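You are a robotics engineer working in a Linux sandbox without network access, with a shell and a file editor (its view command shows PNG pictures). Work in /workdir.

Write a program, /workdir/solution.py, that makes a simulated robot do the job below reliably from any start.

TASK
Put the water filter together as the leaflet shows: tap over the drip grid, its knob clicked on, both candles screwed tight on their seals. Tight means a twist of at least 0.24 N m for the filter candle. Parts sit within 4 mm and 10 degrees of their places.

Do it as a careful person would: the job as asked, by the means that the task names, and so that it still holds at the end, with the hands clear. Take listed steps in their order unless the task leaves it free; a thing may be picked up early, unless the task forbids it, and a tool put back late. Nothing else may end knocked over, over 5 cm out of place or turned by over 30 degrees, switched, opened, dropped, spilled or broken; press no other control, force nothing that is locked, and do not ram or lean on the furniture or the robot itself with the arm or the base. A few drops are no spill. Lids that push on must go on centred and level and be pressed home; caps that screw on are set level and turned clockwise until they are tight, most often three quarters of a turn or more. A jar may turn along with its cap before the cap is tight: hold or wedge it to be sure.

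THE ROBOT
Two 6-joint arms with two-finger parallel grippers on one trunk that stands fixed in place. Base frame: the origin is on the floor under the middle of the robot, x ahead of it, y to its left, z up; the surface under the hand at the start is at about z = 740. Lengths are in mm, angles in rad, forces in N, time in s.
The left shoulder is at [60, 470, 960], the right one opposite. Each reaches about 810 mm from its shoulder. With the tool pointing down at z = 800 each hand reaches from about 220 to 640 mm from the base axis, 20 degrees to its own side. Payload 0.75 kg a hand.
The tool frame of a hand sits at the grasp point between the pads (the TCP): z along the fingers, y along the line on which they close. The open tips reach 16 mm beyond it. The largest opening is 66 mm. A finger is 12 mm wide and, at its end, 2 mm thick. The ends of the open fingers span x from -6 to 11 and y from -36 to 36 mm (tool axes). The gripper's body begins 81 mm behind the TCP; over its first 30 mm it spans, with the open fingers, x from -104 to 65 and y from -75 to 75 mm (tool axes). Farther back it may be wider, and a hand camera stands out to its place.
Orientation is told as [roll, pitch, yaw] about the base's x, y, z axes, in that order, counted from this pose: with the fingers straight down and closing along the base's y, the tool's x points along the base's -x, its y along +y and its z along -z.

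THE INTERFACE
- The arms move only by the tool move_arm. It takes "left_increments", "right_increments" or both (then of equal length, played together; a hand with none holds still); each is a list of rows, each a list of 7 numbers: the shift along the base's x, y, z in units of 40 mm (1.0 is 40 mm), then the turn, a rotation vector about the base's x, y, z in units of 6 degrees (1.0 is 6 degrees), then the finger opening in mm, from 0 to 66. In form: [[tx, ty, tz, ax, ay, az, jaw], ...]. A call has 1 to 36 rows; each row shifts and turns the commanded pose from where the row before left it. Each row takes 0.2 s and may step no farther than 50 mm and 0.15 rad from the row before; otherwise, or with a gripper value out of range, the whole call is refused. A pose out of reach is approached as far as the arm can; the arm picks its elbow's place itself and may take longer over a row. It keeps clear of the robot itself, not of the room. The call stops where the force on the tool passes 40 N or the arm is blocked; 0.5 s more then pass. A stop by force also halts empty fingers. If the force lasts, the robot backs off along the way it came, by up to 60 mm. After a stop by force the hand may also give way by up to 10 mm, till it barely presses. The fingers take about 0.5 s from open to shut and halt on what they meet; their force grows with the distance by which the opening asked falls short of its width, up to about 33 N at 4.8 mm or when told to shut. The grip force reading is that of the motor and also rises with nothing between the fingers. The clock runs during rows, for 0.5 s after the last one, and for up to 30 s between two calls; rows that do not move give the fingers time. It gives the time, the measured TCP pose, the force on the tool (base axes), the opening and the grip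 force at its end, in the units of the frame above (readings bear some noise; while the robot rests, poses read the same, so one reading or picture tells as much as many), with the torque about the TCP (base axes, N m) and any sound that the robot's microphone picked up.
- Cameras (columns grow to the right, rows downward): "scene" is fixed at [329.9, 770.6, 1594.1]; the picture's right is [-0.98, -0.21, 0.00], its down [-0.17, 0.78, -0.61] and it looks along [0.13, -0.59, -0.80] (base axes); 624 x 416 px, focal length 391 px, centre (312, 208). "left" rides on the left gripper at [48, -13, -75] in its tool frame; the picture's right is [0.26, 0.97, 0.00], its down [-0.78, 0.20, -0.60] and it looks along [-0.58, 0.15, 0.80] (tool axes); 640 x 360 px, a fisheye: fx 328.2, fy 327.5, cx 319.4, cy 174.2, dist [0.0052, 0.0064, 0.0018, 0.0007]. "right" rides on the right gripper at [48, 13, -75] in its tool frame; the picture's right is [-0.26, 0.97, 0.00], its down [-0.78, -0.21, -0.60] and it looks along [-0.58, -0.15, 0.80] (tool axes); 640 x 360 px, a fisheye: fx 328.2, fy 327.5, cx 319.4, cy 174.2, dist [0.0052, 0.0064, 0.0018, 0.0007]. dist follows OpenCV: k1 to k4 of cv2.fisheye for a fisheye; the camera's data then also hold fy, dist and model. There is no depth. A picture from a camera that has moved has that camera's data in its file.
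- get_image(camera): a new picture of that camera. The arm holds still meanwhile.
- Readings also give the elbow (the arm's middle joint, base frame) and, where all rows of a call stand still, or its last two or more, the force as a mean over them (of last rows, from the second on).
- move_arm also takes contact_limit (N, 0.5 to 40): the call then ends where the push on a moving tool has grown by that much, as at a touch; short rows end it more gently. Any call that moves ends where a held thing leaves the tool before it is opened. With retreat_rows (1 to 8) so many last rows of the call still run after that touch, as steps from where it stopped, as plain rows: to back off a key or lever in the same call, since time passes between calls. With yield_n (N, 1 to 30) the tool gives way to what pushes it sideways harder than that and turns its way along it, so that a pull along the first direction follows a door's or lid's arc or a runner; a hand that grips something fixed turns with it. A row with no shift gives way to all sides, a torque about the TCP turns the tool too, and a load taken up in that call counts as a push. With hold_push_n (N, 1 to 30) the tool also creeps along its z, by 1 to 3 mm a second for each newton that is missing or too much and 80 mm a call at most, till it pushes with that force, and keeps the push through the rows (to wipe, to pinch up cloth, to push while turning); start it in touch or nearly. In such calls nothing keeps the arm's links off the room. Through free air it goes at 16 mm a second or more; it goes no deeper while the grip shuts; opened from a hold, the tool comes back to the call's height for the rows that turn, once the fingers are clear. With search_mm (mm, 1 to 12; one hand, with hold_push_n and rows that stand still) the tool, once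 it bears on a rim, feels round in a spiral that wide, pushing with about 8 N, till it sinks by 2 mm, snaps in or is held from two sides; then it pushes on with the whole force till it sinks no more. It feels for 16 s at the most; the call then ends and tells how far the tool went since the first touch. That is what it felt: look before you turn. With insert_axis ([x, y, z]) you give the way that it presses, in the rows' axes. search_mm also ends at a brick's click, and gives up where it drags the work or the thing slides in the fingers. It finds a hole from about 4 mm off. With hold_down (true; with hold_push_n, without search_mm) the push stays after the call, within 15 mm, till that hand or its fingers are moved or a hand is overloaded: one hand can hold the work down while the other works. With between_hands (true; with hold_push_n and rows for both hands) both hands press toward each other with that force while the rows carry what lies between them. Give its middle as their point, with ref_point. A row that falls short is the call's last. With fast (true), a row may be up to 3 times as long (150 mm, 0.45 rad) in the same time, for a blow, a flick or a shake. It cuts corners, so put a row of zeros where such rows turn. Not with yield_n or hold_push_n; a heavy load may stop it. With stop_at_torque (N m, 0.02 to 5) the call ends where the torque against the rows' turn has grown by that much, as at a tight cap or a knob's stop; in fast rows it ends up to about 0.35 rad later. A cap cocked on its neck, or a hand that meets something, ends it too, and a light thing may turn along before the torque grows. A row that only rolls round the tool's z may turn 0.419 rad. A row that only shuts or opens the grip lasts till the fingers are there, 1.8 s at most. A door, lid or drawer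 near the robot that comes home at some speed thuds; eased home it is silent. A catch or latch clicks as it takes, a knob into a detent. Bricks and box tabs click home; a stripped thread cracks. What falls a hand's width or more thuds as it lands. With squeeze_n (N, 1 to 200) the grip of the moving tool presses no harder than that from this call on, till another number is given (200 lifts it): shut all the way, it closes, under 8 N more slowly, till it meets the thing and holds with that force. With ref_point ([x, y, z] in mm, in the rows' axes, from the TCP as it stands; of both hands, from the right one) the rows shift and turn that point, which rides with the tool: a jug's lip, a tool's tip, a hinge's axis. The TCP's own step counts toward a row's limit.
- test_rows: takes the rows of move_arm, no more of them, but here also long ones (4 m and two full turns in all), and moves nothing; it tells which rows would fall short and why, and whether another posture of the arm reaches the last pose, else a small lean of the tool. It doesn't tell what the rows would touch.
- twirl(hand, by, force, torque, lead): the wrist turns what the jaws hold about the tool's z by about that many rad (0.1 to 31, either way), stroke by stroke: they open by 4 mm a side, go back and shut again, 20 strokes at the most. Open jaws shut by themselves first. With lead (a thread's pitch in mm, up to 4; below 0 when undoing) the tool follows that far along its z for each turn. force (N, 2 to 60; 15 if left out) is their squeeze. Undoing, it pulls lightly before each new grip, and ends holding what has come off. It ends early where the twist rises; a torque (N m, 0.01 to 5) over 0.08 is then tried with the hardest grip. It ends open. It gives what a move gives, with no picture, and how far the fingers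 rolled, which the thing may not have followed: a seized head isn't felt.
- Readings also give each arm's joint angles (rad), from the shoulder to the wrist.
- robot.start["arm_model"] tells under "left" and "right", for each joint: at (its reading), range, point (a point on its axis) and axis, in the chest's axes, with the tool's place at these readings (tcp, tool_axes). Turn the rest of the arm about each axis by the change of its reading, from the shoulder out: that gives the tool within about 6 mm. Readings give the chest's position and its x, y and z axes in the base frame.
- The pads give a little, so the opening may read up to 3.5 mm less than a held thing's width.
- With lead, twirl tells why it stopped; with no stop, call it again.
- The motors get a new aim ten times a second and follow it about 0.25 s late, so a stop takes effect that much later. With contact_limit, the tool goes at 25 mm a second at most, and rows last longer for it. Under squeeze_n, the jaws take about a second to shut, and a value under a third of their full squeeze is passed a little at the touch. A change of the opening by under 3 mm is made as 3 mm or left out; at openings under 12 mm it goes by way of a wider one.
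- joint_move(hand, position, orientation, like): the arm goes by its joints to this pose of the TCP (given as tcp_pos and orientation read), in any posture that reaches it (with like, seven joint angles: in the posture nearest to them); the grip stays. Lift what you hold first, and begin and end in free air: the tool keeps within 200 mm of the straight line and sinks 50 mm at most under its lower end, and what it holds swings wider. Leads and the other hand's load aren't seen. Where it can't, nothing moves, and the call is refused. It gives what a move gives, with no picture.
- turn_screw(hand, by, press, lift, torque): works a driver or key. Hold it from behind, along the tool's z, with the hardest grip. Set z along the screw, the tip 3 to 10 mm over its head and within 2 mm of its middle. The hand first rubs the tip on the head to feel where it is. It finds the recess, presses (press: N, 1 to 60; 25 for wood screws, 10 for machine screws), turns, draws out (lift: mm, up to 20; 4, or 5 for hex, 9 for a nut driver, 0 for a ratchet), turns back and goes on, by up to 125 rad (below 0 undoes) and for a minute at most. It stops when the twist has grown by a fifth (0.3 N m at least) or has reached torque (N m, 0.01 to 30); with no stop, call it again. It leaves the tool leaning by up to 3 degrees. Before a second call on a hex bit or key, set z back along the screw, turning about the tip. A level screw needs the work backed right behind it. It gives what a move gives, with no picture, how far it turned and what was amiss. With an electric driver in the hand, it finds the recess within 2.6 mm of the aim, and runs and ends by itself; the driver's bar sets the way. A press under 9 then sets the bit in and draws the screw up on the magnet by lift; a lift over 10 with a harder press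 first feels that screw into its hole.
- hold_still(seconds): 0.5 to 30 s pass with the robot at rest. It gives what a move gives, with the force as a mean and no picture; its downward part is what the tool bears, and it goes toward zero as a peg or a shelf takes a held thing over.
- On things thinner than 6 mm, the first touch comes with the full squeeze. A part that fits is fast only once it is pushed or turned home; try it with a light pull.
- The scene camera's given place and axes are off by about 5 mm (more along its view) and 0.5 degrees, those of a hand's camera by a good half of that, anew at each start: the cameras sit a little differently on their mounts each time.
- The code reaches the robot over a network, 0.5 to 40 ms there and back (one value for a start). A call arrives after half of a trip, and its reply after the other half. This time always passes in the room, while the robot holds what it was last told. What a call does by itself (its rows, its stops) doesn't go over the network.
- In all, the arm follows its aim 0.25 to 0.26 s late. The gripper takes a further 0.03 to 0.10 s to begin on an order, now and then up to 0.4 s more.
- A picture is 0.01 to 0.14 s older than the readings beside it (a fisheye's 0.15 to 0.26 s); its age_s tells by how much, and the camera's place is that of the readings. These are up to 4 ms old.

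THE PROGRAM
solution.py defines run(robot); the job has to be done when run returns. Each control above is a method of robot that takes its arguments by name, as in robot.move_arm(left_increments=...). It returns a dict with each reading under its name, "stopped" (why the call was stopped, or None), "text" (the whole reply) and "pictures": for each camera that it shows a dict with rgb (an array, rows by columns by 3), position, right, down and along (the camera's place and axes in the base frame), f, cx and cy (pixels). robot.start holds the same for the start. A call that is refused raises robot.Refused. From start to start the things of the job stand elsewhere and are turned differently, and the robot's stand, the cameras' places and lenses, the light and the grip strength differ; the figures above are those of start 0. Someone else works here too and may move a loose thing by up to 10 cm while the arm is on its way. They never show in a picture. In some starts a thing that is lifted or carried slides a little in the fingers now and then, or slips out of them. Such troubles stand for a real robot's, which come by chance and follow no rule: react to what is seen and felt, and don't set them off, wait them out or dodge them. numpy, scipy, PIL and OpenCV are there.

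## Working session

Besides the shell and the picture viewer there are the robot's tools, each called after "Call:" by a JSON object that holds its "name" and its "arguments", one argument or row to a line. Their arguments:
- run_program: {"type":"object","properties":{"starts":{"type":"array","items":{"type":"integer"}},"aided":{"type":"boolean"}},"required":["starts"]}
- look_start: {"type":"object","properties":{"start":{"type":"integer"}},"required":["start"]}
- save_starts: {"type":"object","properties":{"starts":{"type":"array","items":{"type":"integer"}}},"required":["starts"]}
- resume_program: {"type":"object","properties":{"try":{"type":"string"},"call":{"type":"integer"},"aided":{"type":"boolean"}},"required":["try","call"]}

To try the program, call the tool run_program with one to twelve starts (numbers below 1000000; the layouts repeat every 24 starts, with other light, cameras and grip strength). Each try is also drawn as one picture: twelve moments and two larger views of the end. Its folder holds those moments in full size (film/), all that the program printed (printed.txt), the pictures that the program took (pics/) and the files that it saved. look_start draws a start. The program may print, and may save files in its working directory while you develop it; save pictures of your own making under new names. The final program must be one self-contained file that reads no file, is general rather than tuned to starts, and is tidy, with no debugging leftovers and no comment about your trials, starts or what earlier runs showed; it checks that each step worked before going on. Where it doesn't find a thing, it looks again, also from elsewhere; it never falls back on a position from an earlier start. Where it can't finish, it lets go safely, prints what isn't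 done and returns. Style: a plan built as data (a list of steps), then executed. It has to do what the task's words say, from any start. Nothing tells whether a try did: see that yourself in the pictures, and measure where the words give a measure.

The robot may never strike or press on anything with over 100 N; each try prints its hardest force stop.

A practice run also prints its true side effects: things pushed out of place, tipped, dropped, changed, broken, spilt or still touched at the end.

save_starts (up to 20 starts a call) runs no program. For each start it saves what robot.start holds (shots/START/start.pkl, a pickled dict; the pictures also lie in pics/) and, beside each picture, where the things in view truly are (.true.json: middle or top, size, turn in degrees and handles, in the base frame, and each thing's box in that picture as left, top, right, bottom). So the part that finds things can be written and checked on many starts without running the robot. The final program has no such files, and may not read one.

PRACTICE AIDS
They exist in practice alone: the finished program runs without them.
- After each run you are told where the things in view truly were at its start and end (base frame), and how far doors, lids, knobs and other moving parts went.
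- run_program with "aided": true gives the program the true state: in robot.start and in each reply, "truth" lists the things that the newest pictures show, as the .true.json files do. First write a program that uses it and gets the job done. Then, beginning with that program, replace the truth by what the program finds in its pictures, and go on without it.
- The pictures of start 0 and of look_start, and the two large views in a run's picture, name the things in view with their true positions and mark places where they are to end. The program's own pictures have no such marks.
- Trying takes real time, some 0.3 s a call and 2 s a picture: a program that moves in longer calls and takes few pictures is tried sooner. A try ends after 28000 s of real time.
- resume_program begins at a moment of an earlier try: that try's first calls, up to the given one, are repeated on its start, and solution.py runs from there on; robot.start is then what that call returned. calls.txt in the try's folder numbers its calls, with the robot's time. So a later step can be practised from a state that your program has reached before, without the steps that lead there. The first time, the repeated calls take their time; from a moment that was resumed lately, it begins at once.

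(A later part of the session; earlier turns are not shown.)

```bash
cd /workdir && ls -la . src dev runs && wc -l src/* && cat runs/009_start0/dev.txt | head -200
```

```text
.:
total 96
drwxr-xr-x  9 agent agent  4096 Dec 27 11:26 .
drwxr-xr-x 22 root  root   4096 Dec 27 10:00 ..
drwxr-xr-x  2 agent agent  4096 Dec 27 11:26 __pycache__
drwxr-xr-x  3 agent agent  4096 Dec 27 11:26 dev
drwxr-xr-x  2 agent agent  4096 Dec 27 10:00 pics
drwxr-xr-x 11 agent agent  4096 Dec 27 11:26 runs
drwxr-xr-x 42 agent agent  4096 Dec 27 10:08 shots
-rw-r--r--  1 agent agent 60453 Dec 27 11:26 solution.py
drwxr-xr-x  2 agent agent  4096 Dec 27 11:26 src
drwxr-xr-x  3 agent agent  4096 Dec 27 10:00 start0

dev:
total 13256
drwxr-xr-x 3 agent agent    4096 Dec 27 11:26 .
drwxr-xr-x 9 agent agent    4096 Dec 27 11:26 ..
-rw-r--r-- 1 agent agent    1642 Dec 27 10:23 arm.py
-rw-r--r-- 1 agent agent    9214 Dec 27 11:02 ba.pkl
-rw-r--r-- 1 agent agent    4099 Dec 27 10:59 ba.py
-rw-r--r-- 1 agent agent    1370 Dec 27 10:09 base.py
-rw-r--r-- 1 agent agent    2680 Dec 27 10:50 calib.py
-rw-r--r-- 1 agent agent   74551 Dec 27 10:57 cams.pkl
-rw-r--r-- 1 agent agent  104341 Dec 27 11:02 cams2.pkl
-rw-r--r-- 1 agent agent     485 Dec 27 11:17 cl.py
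-rw-r--r-- 1 agent agent     172 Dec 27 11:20 common.py
-rw-r--r-- 1 agent agent    1463 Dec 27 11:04 ctl.py
-rw-r--r-- 1 agent agent    1523 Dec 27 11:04 ctl2.py
-rw-r--r-- 1 agent agent    2214 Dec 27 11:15 ctl3.py
-rw-r--r-- 1 agent agent     762 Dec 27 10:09 e1.py
-rw-r--r-- 1 agent agent    1803 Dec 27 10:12 e2.py
-rw-r--r-- 1 agent agent    1024 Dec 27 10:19 e3.py
-rw-r--r-- 1 agent agent    1355 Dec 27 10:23 e4.py
-rw-r--r-- 1 agent agent     982 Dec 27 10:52 e5.py
-rw-r--r-- 1 agent agent  261212 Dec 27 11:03 errdata.pkl
-rw-r--r-- 1 agent agent     659 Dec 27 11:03 errm.py
-rw-r--r-- 1 agent agent    1822 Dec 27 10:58 errm2.py
-rw-r--r-- 1 agent agent     625 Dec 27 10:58 errm3.py
-rw-r--r-- 1 agent agent    1018 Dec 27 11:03 errm4.py
-rw-r--r-- 1 agent agent    2413 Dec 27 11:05 errm5.py
-rw-r--r-- 1 agent agent    2813 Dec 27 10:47 fing.py
-rw-r--r-- 1 agent agent     572 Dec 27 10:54 fitall.py
-rw-r--r-- 1 agent agent 3060362 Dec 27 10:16 g0.png
-rw-r--r-- 1 agent agent 3059098 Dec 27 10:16 g1.png
-rw-r--r-- 1 agent agent 2047417 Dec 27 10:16 g2.png
-rw-r--r-- 1 agent agent    3331 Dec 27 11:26 harness.py
-rw-r--r-- 1 agent agent    1790 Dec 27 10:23 kin.py
-rw-r--r-- 1 agent agent     472 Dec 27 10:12 look.py
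-rw-r--r-- 1 agent agent 2860840 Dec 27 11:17 m.png
-rw-r--r-- 1 agent agent 1923792 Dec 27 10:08 m2.png
-rwxr-xr-x 1 agent agent     169 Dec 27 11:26 mk.sh
-rw-r--r-- 1 agent agent    6853 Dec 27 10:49 mounts.pkl
drwxr-xr-x 2 agent agent    4096 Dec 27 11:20 src_old
-rw-r--r-- 1 agent agent    1249 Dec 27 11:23 t.py
-rw-r--r-- 1 agent agent    1383 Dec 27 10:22 t2.py
-rw-r--r-- 1 agent agent     547 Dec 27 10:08 tab.py
-rw-r--r-- 1 agent agent    1199 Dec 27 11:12 top.py
-rw-r--r-- 1 agent agent    1562 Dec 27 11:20 util.py
-rw-r--r-- 1 agent agent    2997 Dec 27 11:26 x1.py
-rw-r--r-- 1 agent agent     539 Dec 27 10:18 zoom.py

runs:
total 44
drwxr-xr-x 11 agent agent 4096 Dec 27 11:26 .
drwxr-xr-x  9 agent agent 4096 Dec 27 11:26 ..
drwxr-xr-x  3 agent agent 4096 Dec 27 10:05 002_start1
drwxr-xr-x  4 agent agent 4096 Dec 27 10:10 004_start0
drwxr-xr-x  4 agent agent 4096 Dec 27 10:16 005_start0
drwxr-xr-x  4 agent agent 4096 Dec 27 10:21 006_start0
drwxr-xr-x  4 agent agent 4096 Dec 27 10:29 007_start0
drwxr-xr-x  4 agent agent 4096 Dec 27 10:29 007_start1
drwxr-xr-x  4 agent agent 4096 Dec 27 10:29 007_start2
drwxr-xr-x  4 agent agent 4096 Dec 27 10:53 008_start0
drwxr-xr-x  5 agent agent 4096 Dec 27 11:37 009_start0

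src:
total 76
drwxr-xr-x 2 agent agent  4096 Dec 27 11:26 .
drwxr-xr-x 9 agent agent  4096 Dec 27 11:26 ..
-rw-r--r-- 1 agent agent  2092 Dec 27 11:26 a_geom.py
-rw-r--r-- 1 agent agent  4608 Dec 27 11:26 b_shapes.py
-rw-r--r-- 1 agent agent 14591 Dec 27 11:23 c_vision.py
-rw-r--r-- 1 agent agent  6344 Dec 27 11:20 d_arm.py
-rw-r--r-- 1 agent agent 14039 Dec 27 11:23 e_world.py
-rw-r--r-- 1 agent agent 10395 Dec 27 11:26 g_plan.py
-rw-r--r-- 1 agent agent  2056 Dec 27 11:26 h_moves.py
   85 src/a_geom.py
   77 src/b_shapes.py
  269 src/c_vision.py
  138 src/d_arm.py
  281 src/e_world.py
  196 src/g_plan.py
   49 src/h_moves.py
 1095 total
   7 #3   look1 s [ 0.4 -2.  -1. ] [ 5. -1.  8.] stand:114/0.62 m0.5 e-0.3,0.4,-0.0; candle tank:102/0.66 m0.5 e0.4,-0.3,0.0
  11 #4   mv l 10 [ 401  299 1000] err [ 1.6  0.2 -0.3] [-2  6 -7 -1  3 -2] F [ 7 -2  2] w 65.9  
  14 #5 mount True
  15 #5   look2 left [ 2.1 -0.   1.6] [13. 17. 11.] stand:186/0.63 m0.6 e-0.1,-0.1,-0.0; cartridge:58/0.63 m0.5 e0.1,0.5,0.0; seal 1:36/0.78 m0.4 e-0.4,-0.2,0.0
  20 #6   mv l 10 [419 197 960] err [-1.6  0.1  0.8] [ 2 -6  6  1 -2  3] F [-2  2 -3] w 65.9  
  23 #7   look3 left [-0.1  1.1 -0.4] [ 1. -0. -0.] stand:170/0.55 m0.1 e-0.1,-0.1,-0.0
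  28 #8   mv l 13 [ 329  469 1010] err [ 0.3 -0.5  0.8] [ 3 -3  0 -1 -2  0] F [-3 -1 -3] w 65.9  
  33 #10   mv r 10 [ 401 -300 1000] err [-0.   1.1  0. ] [ 2  0  0  1 -2  2] F [-1  1 -2] w 65.9  
  35 #11 mount True
  36 #11   look4 right [ 3.8 -0.2  1.8] [-15.  18. -33.] stand:57/0.62 m0.1 e-0.2,0.0,-0.0
  42 #12   mv r 10 [ 417 -196  960] err [ 0.3 -0.7  0.5] [-2  0 -2  1  3 -2] F [-2 -2 -2] w 65.9  
  45 #13   look5 right [-0.8 -1.3 -0.1] [2. 5. 0.] stand:192/0.63 m0.2 e-0.0,0.1,-0.0
  52 #14   mv r 13 [ 326 -468 1009] err [-0.5 -0.   1.3] [-1 -5  0  1  1 -1] F [-1  0  0] w 65.9  
  53 #15 PARK lid (450, -455)
  54 #15 grasp 0.017514853820969102 Grasp(hand='right', bearing=np.float64(4.974188368183839), side=1, lean=0) Grasp(hand='right', bearing=np.float64(4.974188368183839), side=1, lean=0)
  54 #15 PICK lid Grasp(hand='right', bearing=np.float64(4.974188368183839), side=1, lean=0)
  58 #16   mv r 13 [ 426 -270  830] err [0.5 0.5 0.7] [ 0 -1  0  3 -2  0] F [-3 -2 -2] w 46.1  
  60 #17   look6 right [-1.2  1.4 -0.4] [ 2. -1.  4.] 
  63 #18   mv r 5 [ 425 -273  804] err [-2.5 -1.2 -1.3] [ 0  0  6  2  2 -2] F [-6 -3 -2] w 46.1  
  65 #19   mv r 2 [ 426 -272  805] err [1.2 0.4 1.2] [ 0 -1 -4 -1  3 -5] F [4 3 0] w 46.1  
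  66 #20   mv r 1 [ 425 -273  804] err [ 0.   0.3 -0. ] [ 0  0  0  2  0 -5] F [-1 -1 -3] w 46.1  
  69 #21   look7 right [-0.9 -0.1 -0.7] [-1.  1.  2.] 
  71 #22   mv r 1 [ 426 -272  804] err [-0.1 -0.5 -0. ] [ 0  0  0 -4  1  5] F [0 2 1] w 46.1  
  73 #23   mv r 1 [ 427 -272  804] err [1.6 0.8 1.5] [ 1 -1 -6 -3  3  0] F [5 3 1] w 46.1  
  75 #24   mv r 1 [ 426 -273  804] err [-1.  -0.1 -0.4] [-1  0  2  4  1 -3] F [-2  0 -2] w 46.1  
  76 #25   mv r 1 [ 426 -273  804] err [-0.6 -1.1 -0.2] [ 0  0  1 -5  3  2] F [-2 -2 -2] w 46.1  
  79 #26   mv r 5 [ 427 -273  780] err [-1.3 -1.  -0.3] [-1 -2  4  0  1 -1] F [-4 -3  0] w 46.1  
  80 #27   mv r 1 [ 427 -272  780] err [ 0.3  0.2 -0.2] [ 0  2 -2  2  2 -1] F [2 2 0] w 46.1  
  83 #28 gripped 30.0 [ 2.95 -0.13 39.85]
  86 #29   look8 right [-0. -0. -0.] [-0. -0.  0.] lid*:104/0.68 m0.9 e-1.2,-1.4,-0.1
  90 #30   mv r 5 [ 427 -272  806] err [-0.4 -0.1 -1. ] [ 0  0  4  0 -6  2] F [ 2  1 -3] w 30.0  
  92 #31   look9 right [0.1 0.4 0.4] [ 1. -2.  1.] lid*:104/0.68 m0.1 e-0.1,-1.0,-0.6
  92 #31 in hand [ 3.73  0.28 40.08] [-0.15  0.37  0.03] lead [[ -1.89 -18.06  -8.97  -1.02  -2.72  -4.96]
 [  4.08  18.24   3.43   3.51   6.01   0.97]]
  99 #32   mv r 11 [ 451 -454  800] err [ 0.7  0.1 -0.6] [-1  3 -3  2  0 -2] F [ 0  0 -4] w 30.0  
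 104 #33   mv r 5 [ 451 -454  778] err [0.  0.7 2.9] [ 1 -8  2  1  4 -3] F [-7 -1  0] w 30.0  
 104 #33 RELEASE lid right
 109 #35   mv r 6 [ 451 -454  827] err [-0.3  0.7  0.3] [ 1 -1  0  2  1  2] F [ 0  0 -2] w 37.0  
 112 #36   look10 right [0.1 0.  0.1] [ 0. -1.  0.] lid:123/0.66 m0.9 e1.8,-0.8,0.5
 115 #37   look11 right [-0.   0.1 -0.3] [-1.  0.  0.] 
 115 #37 PARK candle 1 (585, -440)
 115 #37 grasp 0.11200963294096253 Grasp(hand='right', bearing=np.float64(5.235987755982989), side=1, lean=0.13) Grasp(hand='right', bearing=np.float64(4.974188368183839), side=1, lean=0.13)
 115 #37 PICK candle 1 Grasp(hand='right', bearing=np.float64(5.235987755982989), side=1, lean=0.13)
 121 #38   mv r 15 [488 -96 859] err [-0.7  1.7  1.9] [ 4 -2 -2 -1  1  3] F [ 1  1 -2] w 65.9  
 124 #39   look12 right [0.7 0.2 0.7] [-1.  0. -2.] stand:224/0.63 m0.1 e-0.0,0.2,0.1
 127 #40   mv r 5 [487 -96 832] err [-0.8  0.2  0.5] [ 1 -3  4  2 -2 -1] F [-3 -2 -1] w 65.9  
 129 #41   mv r 1 [488 -96 832] err [-0.5  0.8 -0.9] [ 1  4 -4  3  3 -4] F [9 9 1] w 65.9  
 131 #42   mv r 1 [487 -96 832] err [-0.7  0.5 -2. ] [ 1  4  0  2 -1 -4] F [-1  0 -2] w 65.9  
 133 #43   mv r 1 [488 -96 832] err [-0.2 -0.8 -1.8] [-1  4 -1  0  3 -2] F [ 0  0 -2] w 65.9  
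 135 #44   mv r 1 [488 -96 832] err [ 0.6  0.1 -0. ] [-1  1 -2  1 -1 -1] F [ 9  7 -2] w 65.9  
 137 #45   look13 right [0.4 0.1 0.7] [ 1. -2. -0.] stand:213/0.67 m0.2 e0.1,0.3,0.1
 139 #46   mv r 1 [487 -96 831] err [-0.  -0.5 -0.7] [-1  0  3  0 -3 -2] F [ 2  2 -2] w 65.9  
 141 #47   mv r 1 [487 -96 831] err [-0.8 -0.1 -0.2] [ 1  0  1  1  2 -1] F [ 0  0 -2] w 65.9  
 143 #48   mv r 5 [487 -96 806] err [1.2 1.1 3.6] [-1 -5 -3  2  0  3] F [ 1  1 -1] w 65.9  
 145 #49   mv r 1 [487 -96 806] err [-0.1  0.7  0.2] [ 0 -1  1  4 -3 -4] F [-6 -5 -1] w 65.9  
 148 #50 gripped 48.4 [10.2  -0.71 65.64]
 150 #51   look14 right [-0.7  0.1 -0.3] [-1.  2.  0.] candle 1*:147/0.73 m1.1 e-0.8,-0.7,1.0 t1.3/1; stand:91/0.69 m0.1 e0.2,0.3,0.1
 155 #52   mv r 5 [487 -95 832] err [-0.8 -0.  -5.4] [-1  9  2  5 -5 -4] F [14 13 -3] w 48.4  
 158 #53   look15 right [0.6 0.1 1.5] [ 2. -2. -1.] stand:187/0.68 m0.0 e0.2,0.3,0.1; candle 1*:149/0.73 m0.3 e-1.1,-0.1,2.6 t1.4/0
 158 #53 in hand [ 9.61 -0.76 64.36] [ 1.21 -1.5  -0.09] lead [[ -3.39 -27.67  -6.63  -0.94  -0.59  -1.29]
 [  1.97  15.57   4.1    3.55   4.86   2.  ]]
 175 #55   mv r 34 [ 585 -442  824] err [ 1.4 -0.7  2.1] [-2  0 -7  2  5 -3] F [11 -1 -2] w 48.4  
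 179 #56   mv r 5 [ 585 -442  803] err [-0.1 -0.3  5.1] [ -1 -10   0   2   9   0] F [3 0 4] w 48.4  
 179 #56 RELEASE candle 1 right
 183 #58   mv r 6 [ 586 -442  853] err [-0.   0.2  1.4] [ 0 -4  3  1 -2  2] F [ 7  1 -1] w 59.4  
 186 #59   look16 right [-2.  -1.9 -1.3] [-2.  2.  1.] candle 1:85/0.75 m5.0 e0.4,0.1,0.3 t1.3/0
 189 #60   look17 right [-0.1  0.1 -0.3] [-0. -0.  0.] candle 1:82/0.73 m0.5 e0.1,0.1,0.0
 189 #60 PARK seal 1 (480, -320)
 189 #60 grasp 0.043628920162987236 Grasp(hand='right', bearing=np.float64(5.497787143782138), side=1, lean=0) Grasp(hand='right', bearing=np.float64(5.235987755982989), side=1, lean=0)
 189 #60 PICK seal 1 Grasp(hand='right', bearing=np.float64(5.497787143782138), side=1, lean=0)
 197 #61   mv r 26 [337  18 796] err [-0.6 -0.2  3.1] [ 1 -9  6  0  0 -2] F [-6 -9 -2] w 52.4  
 201 #62   look18 right [-0.1  0.2  1.3] [ 2. -0.  1.] seal 1:125/0.78 m0.5 e-0.4,-1.0,-0.0; stand:123/0.65 m0.1 e0.1,0.3,0.2
 204 #63   mv r 5 [337  17 768] err [ 0.3 -0.6 -0.8] [-1  1  2  0 -2 -5] F [ 6 10 -1] w 52.4  
 206 #64   look19 right [-0.1 -0.   0.4] [-0.  0.  0.] stand:61/0.74 m0.0 e0.1,0.3,0.2
 209 #65   mv r 3 [338  17 757] err [-0.8 -1.2 -1.7] [ 0  4 -2  1  7 -3] F [ 6  9 -2] w 52.4  
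 211 #66   mv r 1 [338  17 757] err [ 0.1 -0.  -0.4] [ 0 -1  4  0 -5  4] F [-5 -7 -3] w 52.4  
 216 #67 gripped 31.6 [ 2.68  0.01 17.67]
 218 #68   look20 right [0.1 0.3 0.4] [ 1. -1.  0.] seal 1*:142/0.44 m3.8 e0.1,-0.5,-0.2 t2.1/0; stand:32/0.75 m0.0 e0.1,0.3,0.1
 223 #69   mv r 5 [339  19 785] err [0.9 1.5 0.2] [ 0  1 -3  1 -5  0] F [ 1  2 -2] w 31.6  
 226 #70   look21 right [0.3 0.  0.1] [ 1. -0. -0.] seal 1*:139/0.68 m1.4 e0.6,-0.2,-1.6 t2.5/1; stand:90/0.62 m0.0 e0.1,0.3,0.2
 226 #70 in hand [ 4.75 -0.   21.88] [-1.49 -0.74 -0.06] lead [[ -1.61 -22.51  -8.99  -1.08   0.18  -0.03]
 [  2.78  20.66  -0.06   2.27   8.22   1.34]]
 237 #71   mv r 18 [ 483 -316  782] err [1.6 0.1 1.3] [-2 -1 -3  3  0 -5] F [7 2 0] w 31.6  
 242 #72   mv r 5 [ 483 -316  760] err [ 0.1 -0.5  1.4] [ 0 -3 -1 -2  5  2] F [-2 -1 -1] w 31.8  
 242 #72 RELEASE seal 1 right
 247 #74   mv r 6 [ 483 -316  807] err [ 0.   0.3 -0.1] [ 0  2 -3  1  3  3] F [ 5  2 -1] w 42.8  
 250 #75   look22 right [-0.6  0.2 -0.3] [-1.  2.  1.] seal 1:121/0.77 m1.9 e-0.4,0.2,0.4
 253 #76   look23 right [0.1 0.  0. ] [-0. -0.  0.] 
 253 #76 PARK seal 2 (400, -320)
 253 #76 grasp 0.07294541586143859 Grasp(hand='right', bearing=np.float64(5.497787143782138), side=1, lean=0) Grasp(hand='right', bearing=np.float64(5.497787143782138), side=1, lean=0)
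 253 #76 PICK seal 2 Grasp(hand='right', bearing=np.float64(5.497787143782138), side=1, lean=0)
 258 #77   mv r 13 [359 -65 796] err [ 0.1 -1.5 -0.7] [-1  1  1 -4  3  4] F [-5 -9 -2] w 51.8  
 260 #78   look24 right [-0.4  0.4  0.1] [1. 0. 0.] stand:136/0.68 m0.0 e0.1,0.3,0.2; seal 2:131/0.78 m1.1 e0.6,-0.7,-0.1
 262 #79   mv r 4 [359 -66 769] err [0.9 0.9 0.2] [ 1  2 -6 -4  2  1] F [ 6  9 -1] w 51.8  
 264 #80   mv r 1 [359 -66 769] err [-0.4 -0.6 -0.9] [0 2 0 1 2 0] F [ 4  4 -3] w 51.8  
 265 #81   mv r 1 [359 -66 769] err [-0.3 -0.4 -0.1] [0 0 1 1 1 1] F [ 8  9 -2] w 51.8  
 267 #82   look25 right [0.1 0.3 0.5] [ 1. -1.  1.] stand:44/0.77 m0.0 e0.1,0.3,0.2
 270 #83   mv r 1 [359 -66 768] err [0.  0.1 1.3] [ 0 -3  0  0  2  0] F [ 4  5 -1] w 51.8  
 271 #84   mv r 3 [359 -67 758] err [-0.1 -0.   0.3] [ 0 -1  1  0  0  1] F [-5 -6  0] w 51.8  
 275 #85 gripped 31.5 [ 2.44 -0.09 18.33]
 277 #86   look26 right [-0.   0.1  0.1] [ 0. -0.  0.] seal 2*:135/0.62 m1.3 e0.7,-0.6,-0.7 t1.1/0; stand:21/0.85 m0.0 e0.1,0.3,0.2
 281 #87   mv r 5 [359 -65 784] err [ 0.3 -0.1 -0.9] [ 0  1  2 -1 -4  2] F [ 8 10 -2] w 31.5  
 283 #88   look27 right [-0.1  0.1 -0.1] [-0.  0.  0.] seal 2*:135/0.65 m0.5 e1.1,0.0,-1.3 t1.4/0; stand:105/0.74 m0.0 e0.1,0.3,0.2
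 283 #88 in hand [ 2.97  0.17 19.82] [-1.   -0.6  -0.02] lead [[ -0.62 -24.04  -4.97  -1.3   -3.91  -0.99]
 [  3.61  19.73   6.31   3.88   3.87  -1.55]]
 291 #89   mv r 14 [ 402 -316  780] err [ 0.3 -0.1  0.1] [ 0 -1  2 -3 -4 -1] F [-4 -2 -1] w 31.5  
 296 #90   mv r 5 [ 402 -316  759] err [-1.2 -0.9  0.3] [ 0  0 -1 -3 11  0] F [-3  0  2] w 31.5  
 296 #90 RELEASE seal 2 right
 301 #92   mv r 6 [ 400 -317  804] err [1.5 1.1 1.1] [-1  2 -8  5  6 -4] F [-1  0 -2] w 43.5  
 304 #93   look28 right [-0.4  0.4  0. ] [0. 1. 0.] seal 2:120/0.77 m1.8 e-0.2,-0.2,0.4
 307 #94   look29 right [ 0.1 -0.1  0. ] [-1. -0.  0.] seal 2:120/0.75 m0.5 e-0.3,0.3,0.0
 311 #95   mv r 12 [ 329 -469 1011] err [-0.1  0.   1.3] [ 1 -6  1 -1 -2  1] F [-1  0 -1] w 43.5  
 313 #96 PARK tap tank [684.02 370.96]
 313 #96 grasp 0.38697476153581223 Grasp(hand='left', bearing=np.float64(3.665191429188092), side=1, lean=0.13) Grasp(hand='left', bearing=np.float64(3.665191429188092), side=1, lean=0.13)
 313 #96 PICK tap tank Grasp(hand='left', bearing=np.float64(3.665191429188092), side=1, lean=0.13)
 318 #97   mv l 15 [614 315 904] err [ 1.3 -0.6  3. ] [  1   1 -11  -2   6   0] F [ 7 -2  1] w 20.6  
 321 #98   look30 left [-0.3  0.3 -0.5] [-3.  2.  0.] tap tank:241/0.59 m0.6 e-0.2,0.4,0.1; stand:191/0.60 m0.0 e0.1,0.3,0.1
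 324 #99   mv l 5 [614 315 878] err [-1.5  0.5 -0.2] [ 0 -4  7 -2  1  1] F [-3  0 -1] w 20.6  
 325 #100   mv l 1 [615 315 879] err [-0.5  0.5 -0.2] [ 0  0  1 -3  2  1] F [-16   3  -4] w 20.6  
 328 #101   look31 left [0.3 0.3 0.1] [-0. -2.  1.] stand:150/0.61 m0.0 e0.1,0.3,0.2
 330 #102   mv l 1 [615 315 877] err [0.8 0.5 0.7] [-1 -1  0 -2 -3  1] F [-10   2  -2] w 20.6  
 331 #103   mv l 1 [614 315 877] err [ 0.1 -0.3  0.6] [ 0  0 -1  2  1  0] F [-2  0  0] w 20.6  
 333 #104   mv l 1 [614 315 877] err [-1.   0.9 -1.5] [-1 -1  7 -1 -2  1] F [-15   4  -2] w 20.6  
 335 #105   mv l 1 [614 315 878] err [0.8 0.3 0.5] [-1 -1  0  0 -3  0] F [-8  2 -2] w 20.6  
 337 #106   mv l 5 [614 315 851] err [ 1.  0. -0.] [ 0  2 -3 -1 -2  1] F [-8  2 -3] w 20.6  
 339 #107   mv l 1 [614 315 851] err [ 1.1  0.1 -1.3] [ 0  2  1 -2 -8  0] F [19 -5  1] w 20.6  
 340 #108   mv l 1 [614 315 851] err [-0.   0.8 -1.4] [ 0  2  1 -5 -2  2] F [-10   2  -3] w 20.6  
 343 #109 gripped 3.2 [ 14.96  86.18 108.94]
 346 #110   look32 left [-0.2 -0.3 -0.5] [ 2.  1. -2.] tap tank*:126/0.56 m2.3 e0.8,-0.4,-0.1; stand:78/0.57 m0.0 e0.1,0.3,0.1
 351 #111   mv l 5 [614 316 877] err [ 0.7 -0.6 -4.9] [ 0  9  1  2 -9 -4] F [ 5 -2 -6] w 3.2  
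 354 #112   look33 left [ 0.1 -0.   0.3] [-1. -0.  1.] tap tank*:127/0.50 m2.0 e0.6,-0.4,-1.7 t0.9/1; stand:100/0.60 m0.0 e0.1,0.3,0.1
 354 #112 in hand [ 12.17  84.61 110.15] [ 0.85 -0.44  0.98] lead [[ -2.87 -25.74  -6.72  -1.81   0.5   -1.95]
 [  3.21  13.56   5.6    4.2    7.26   5.69]]
 358 #113   mv l 3 [609 328 871] err [ 0.5  1.2 -2.1] [-3  6 -4  1  2  1] F [ 1  0 -7] w 3.2  
 362 #114   mv l 5 [609 328 849] err [ 1.8 -1.2  5.4] [ 1 -6 -6  0  1  2] F [11 -3 -3] w 3.2  
 362 #114 RELEASE tap tank left
 368 #116   mv l 7 [611 327 900] err [ 0.3 -0.2  1.3] [ 1 -1 -3 -2  2  0] F [16 -3  1] w 12.2  
 371 #117   look34 left [-0.1 -0.3  0.8] [-1.  0.  1.] tap tank:240/0.61 m4.7 e-0.3,0.4,-0.0; stand:92/0.61 m0.0 e0.0,0.2,0.2
 375 #118   look35 left [-0.1  0.   0. ] [ 0. -0.  0.] stand:91/0.59 m0.0 e0.0,0.2,0.2
 375 #118 PARK dish [418.07 477.62]
 375 #118 grasp 0.03736311877753109 Grasp(hand='left', bearing=np.float64(4.71238898038469), side=1, lean=0) Grasp(hand='left', bearing=np.float64(4.71238898038469), side=1, lean=0)
 375 #118 PICK dish Grasp(hand='left', bearing=np.float64(4.71238898038469), side=1, lean=0)
 383 #119   mv l 19 [421 370 817] err [-0.7 -0.9  2. ] [ 4 -7  3 -2  2  4] F [-2 -1 -2] w 25.2  
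 386 #120   look36 left [ 0.3 -0.3 -0.7] [-0. -1.  0.] dish:327/0.58 m0.8 e-0.0,-1.2,-0.1
 389 #121   mv l 5 [420 369 791] err [-2.  -0.5 -0.3] [ 3 -2  5  0  1  1] F [-3  0 -3] w 25.2  
 392 #122   mv l 1 [421 369 791] err [-2.2 -0.2 -0.9] [ 2  0  4  1  1 -1] F [-7  2 -2] w 25.2  
 393 #123   mv l 1 [420 369 791] err [0.1 0.1 0.3] [-2 -1  0  4  1  0] F [-4  0 -4] w 25.2  
 396 #124   look37 left [ 0.2  0.  -0.2] [ 0. -1.  0.] 
 398 #125   mv l 4 [421 369 772] err [ 0.7 -0.4 -0.3] [-1  2 -2  5  0 -6] F [ 5 -1 -2] w 25.2  
 400 #126 gripped 7.7 [ 3.33 86.74 30.99]
 403 #127   look38 left [ 0.1 -0.4 -0.4] [ 0.  0. -1.] dish*:224/0.53 m3.3 e0.8,-1.6,-1.1 t1.7/0; stand:8/0.01 m0.0 e0.0,0.2,0.2
 409 #128   mv l 5 [422 369 797] err [ 1.2 -0.4  1.4] [-1 -3 -2  2 -1 -1] F [ 1 -2 -4] w 7.7  
 411 #129   look39 left [ 0.2  0.1 -0.1] [-0. -2. -0.] dish*:225/0.50 m0.5 e-0.4,-1.0,-0.9 t1.4/1; stand:6/0.04 m0.0 e0.0,0.2,0.2
 411 #129 in hand [ 0.6  84.45 31.62] [0.74 1.51 1.76] lead [[ -4.02 -24.62  -6.61  -2.67  -2.93  -5.06]
 [  1.03  17.16   4.84   3.68   3.64   1.51]]
 416 #130   mv l 4 [418 392 792] err [ 3.  -0.2  2.5] [-2 -4 -5  4 -1 -6] F [ 7  0 -2] w 7.7  
 422 #131   mv l 6 [417 392 770] err [0.3 0.6 1.6] [-2 -5  2 -1 -1 -4] F [-2  2 -1] w 7.7  
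 422 #131 RELEASE dish left
 428 #133   mv l 6 [418 393 817] err [-2.   0.2  0. ] [ 0 -4  7  0 -2  0] F [-5  1 -2] w 15.7  
 430 #134   look40 left [ 0.2 -0.2  0. ] [-0. -2. -0.] dish:324/0.60 m0.9 e0.2,-0.8,-0.5
 433 #135   look41 left [-0.2 -0.1 -0. ] [ 0.  0. -0.] dish:323/0.55 m0.4 e0.5,-0.9,-0.1
 433 #135 PARK cartridge [586.09 546.22]
 433 #135 grasp 0.0055092006321144455 Grasp(hand='left', bearing=np.float64(4.71238898038469), side=1, lean=0) Grasp(hand='left', bearing=np.float64(4.71238898038469), side=1, lean=0)
 433 #135 PICK cartridge Grasp(hand='left', bearing=np.float64(4.71238898038469), side=1, lean=0)
 439 #136   mv l 11 [589 527 835] err [-0.5  0.  -0.2] [ 1 -1  2 -2  0  2] F [ 1  0 -2] w 65.8  
 441 #137   look42 left [-0.5  0.3  0.2] [-0.  0.  0.] cartridge:134/0.73 m1.1 e-1.0,-0.2,-0.0
 444 #138   mv l 5 [588 526 809] err [1.  1.2 0.1] [-1  3 -7 -4  3  1] F [10  2  1] w 65.8  
 446 #139   mv l 1 [588 526 809] err [ 0.6  1.  -1.4] [-1  4 -2 -3 -3  1] F [ 4  1 -2] w 65.8  
 448 #140   mv l 1 [588 526 809] err [ 0.3  0.5 -1.6] [ 0  3 -1 -2 -3  1] F [18  1 -2] w 65.8  
 450 #141   mv l 1 [588 526 809] err [-2.  -0.3 -1.1] [0 2 0 1 9 1] F [ 1  0 -1] w 65.8  
 452 #142   mv l 1 [588 526 809] err [1.6 0.6 1.6] [ 0 -3  0 -2 -7  1] F [ 6  1 -3] w 65.8  
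 454 #143   look43 left [-0.  -0.1  0.3] [-0. -0. -0.] 
 456 #144   mv l 1 [588 526 808] err [ 0.1 -0.2  1.4] [ 0 -2 -1  0  2  0] F [9 0 0] w 65.8  
 458 #145   mv l 3 [588 526 797] err [-1.   0.   2.1] [ 0 -4  0 -1  8  0] F [-14  -1  -1] w 65.8  
 459 #146   mv l 1 [588 526 797] err [0.1 0.1 0.5] [ 0 -1  0  0  0 -1] F [-8  0 -1] w 65.8  
 462 #147 gripped 51.9 [ 2.66 -0.11 57.43]
 464 #148   look44 left [ 0. -0.  0.] [-0.  0.  0.] cartridge*:150/0.66 m2.3 e0.6,-0.1,-0.6 t2.4/0
 468 #149   mv l 5 [590 526 823] err [ 0.2 -0.3 -0.9] [ 0  0  3  2 -6 -1] F [ 4  0 -1] w 51.9  
 471 #150   look45 left [-0.  -0.1  0.1] [-0.  0. -0.] cartridge*:148/0.68 m0.2 e0.1,-0.7,-1.1 t2.8/1
 471 #150 in hand [ 0.29  0.11 57.91] [-0.22 -2.28  0.  ] lead [[ -2.31 -20.58  -9.07  -3.68  -3.67  -2.46]
 [  2.52  21.5    9.87   4.88   2.56   3.07]]
 475 #151   mv l 4 [590 547 818] err [0.1 0.1 0.3] [ 0 -1  0 -2  0  0] F [ 4  2 -1] w 51.9  
 479 #152   mv l 5 [589 547 796] err [ 0.3 -0.1  1.5] [ 1 -3  0 -2  1  1] F [-12  -2  -2] w 51.9  
 479 #152 RELEASE cartridge left
 484 #154   mv l 6 [590 547 844] err [ 0.8 -0.  -1.7] [ 0  7 -7  2  2  1] F [9 1 0] w 63.0  
 486 #155   look46 left [ 0.  -0.2  0.2] [-0. -0. -0.] cartridge:114/0.79 m1.1 e-0.1,-0.8,-0.7 t1.5/0
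 489 #156   look47 left [ 0.1 -0.   0.2] [ 0. -0. -0.] cartridge:120/0.75 m1.1 e-0.5,-1.0,-0.0
 489 #156 PARK knob [365.35 203.16]
 489 #156 grasp 0.0009419835020898807 Grasp(hand='left', bearing=np.float64(3.926990816987241), side=1, lean=0) Grasp(hand='left', bearing=np.float64(3.926990816987241), side=1, lean=0)
 489 #156 PICK knob Grasp(hand='left', bearing=np.float64(3.926990816987241), side=1, lean=0)
 497 #157   mv l 23 [366 179 802] err [-1.6  1.1 -1.5] [-1  1  5  3  0  0] F [ 2 -2 -2] w 44.0  
 500 #158   look48 left [-0.7  0.9 -0.1] [2. 2. 0.] stand:133/0.55 m0.1 e0.1,0.2,0.2; knob:74/0.69 m0.6 e0.3,0.7,-0.1
 503 #159   mv l 4 [366 179 776] err [-0.3  0.9 -0.5] [-1  1  0 -1  3 -5] F [-1  2 -2] w 44.0  
 505 #160   mv l 1 [366 179 776] err [-0.   0.4 -0.2] [-1  1 -1  1  3 -5] F [-3  3 -1] w 44.0  
 508 #161   look49 left [ 0.1  0.4 -0.2] [ 1.  0. -1.] stand:121/0.56 m0.0 e0.1,0.2,0.2
 510 #162   mv l 1 [366 179 775] err [ 0.5 -0.4  0.4] [ 0  0 -1  0  0  5] F [-1  1 -2] w 44.0  
 511 #163   mv l 1 [366 179 775] err [ 0.4 -0.4  0. ] [ 0 -1  2  0 -6 -4] F [ 2 -1 -2] w 44.0  
 514 #164   mv l 4 [366 179 760] err [ 1.2 -0.9  0.2] [ 0  0 -1 -2 -6  5] F [ 5 -4 -2] w 44.0  
 515 #165   mv l 1 [366 179 760] err [ 0.1 -0.5  0.2] [ 1  0  0  0 -1 -6] F [-2  3 -3] w 44.0  
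 518 #166 gripped 24.8 [ 2.94  0.19 19.66]
```

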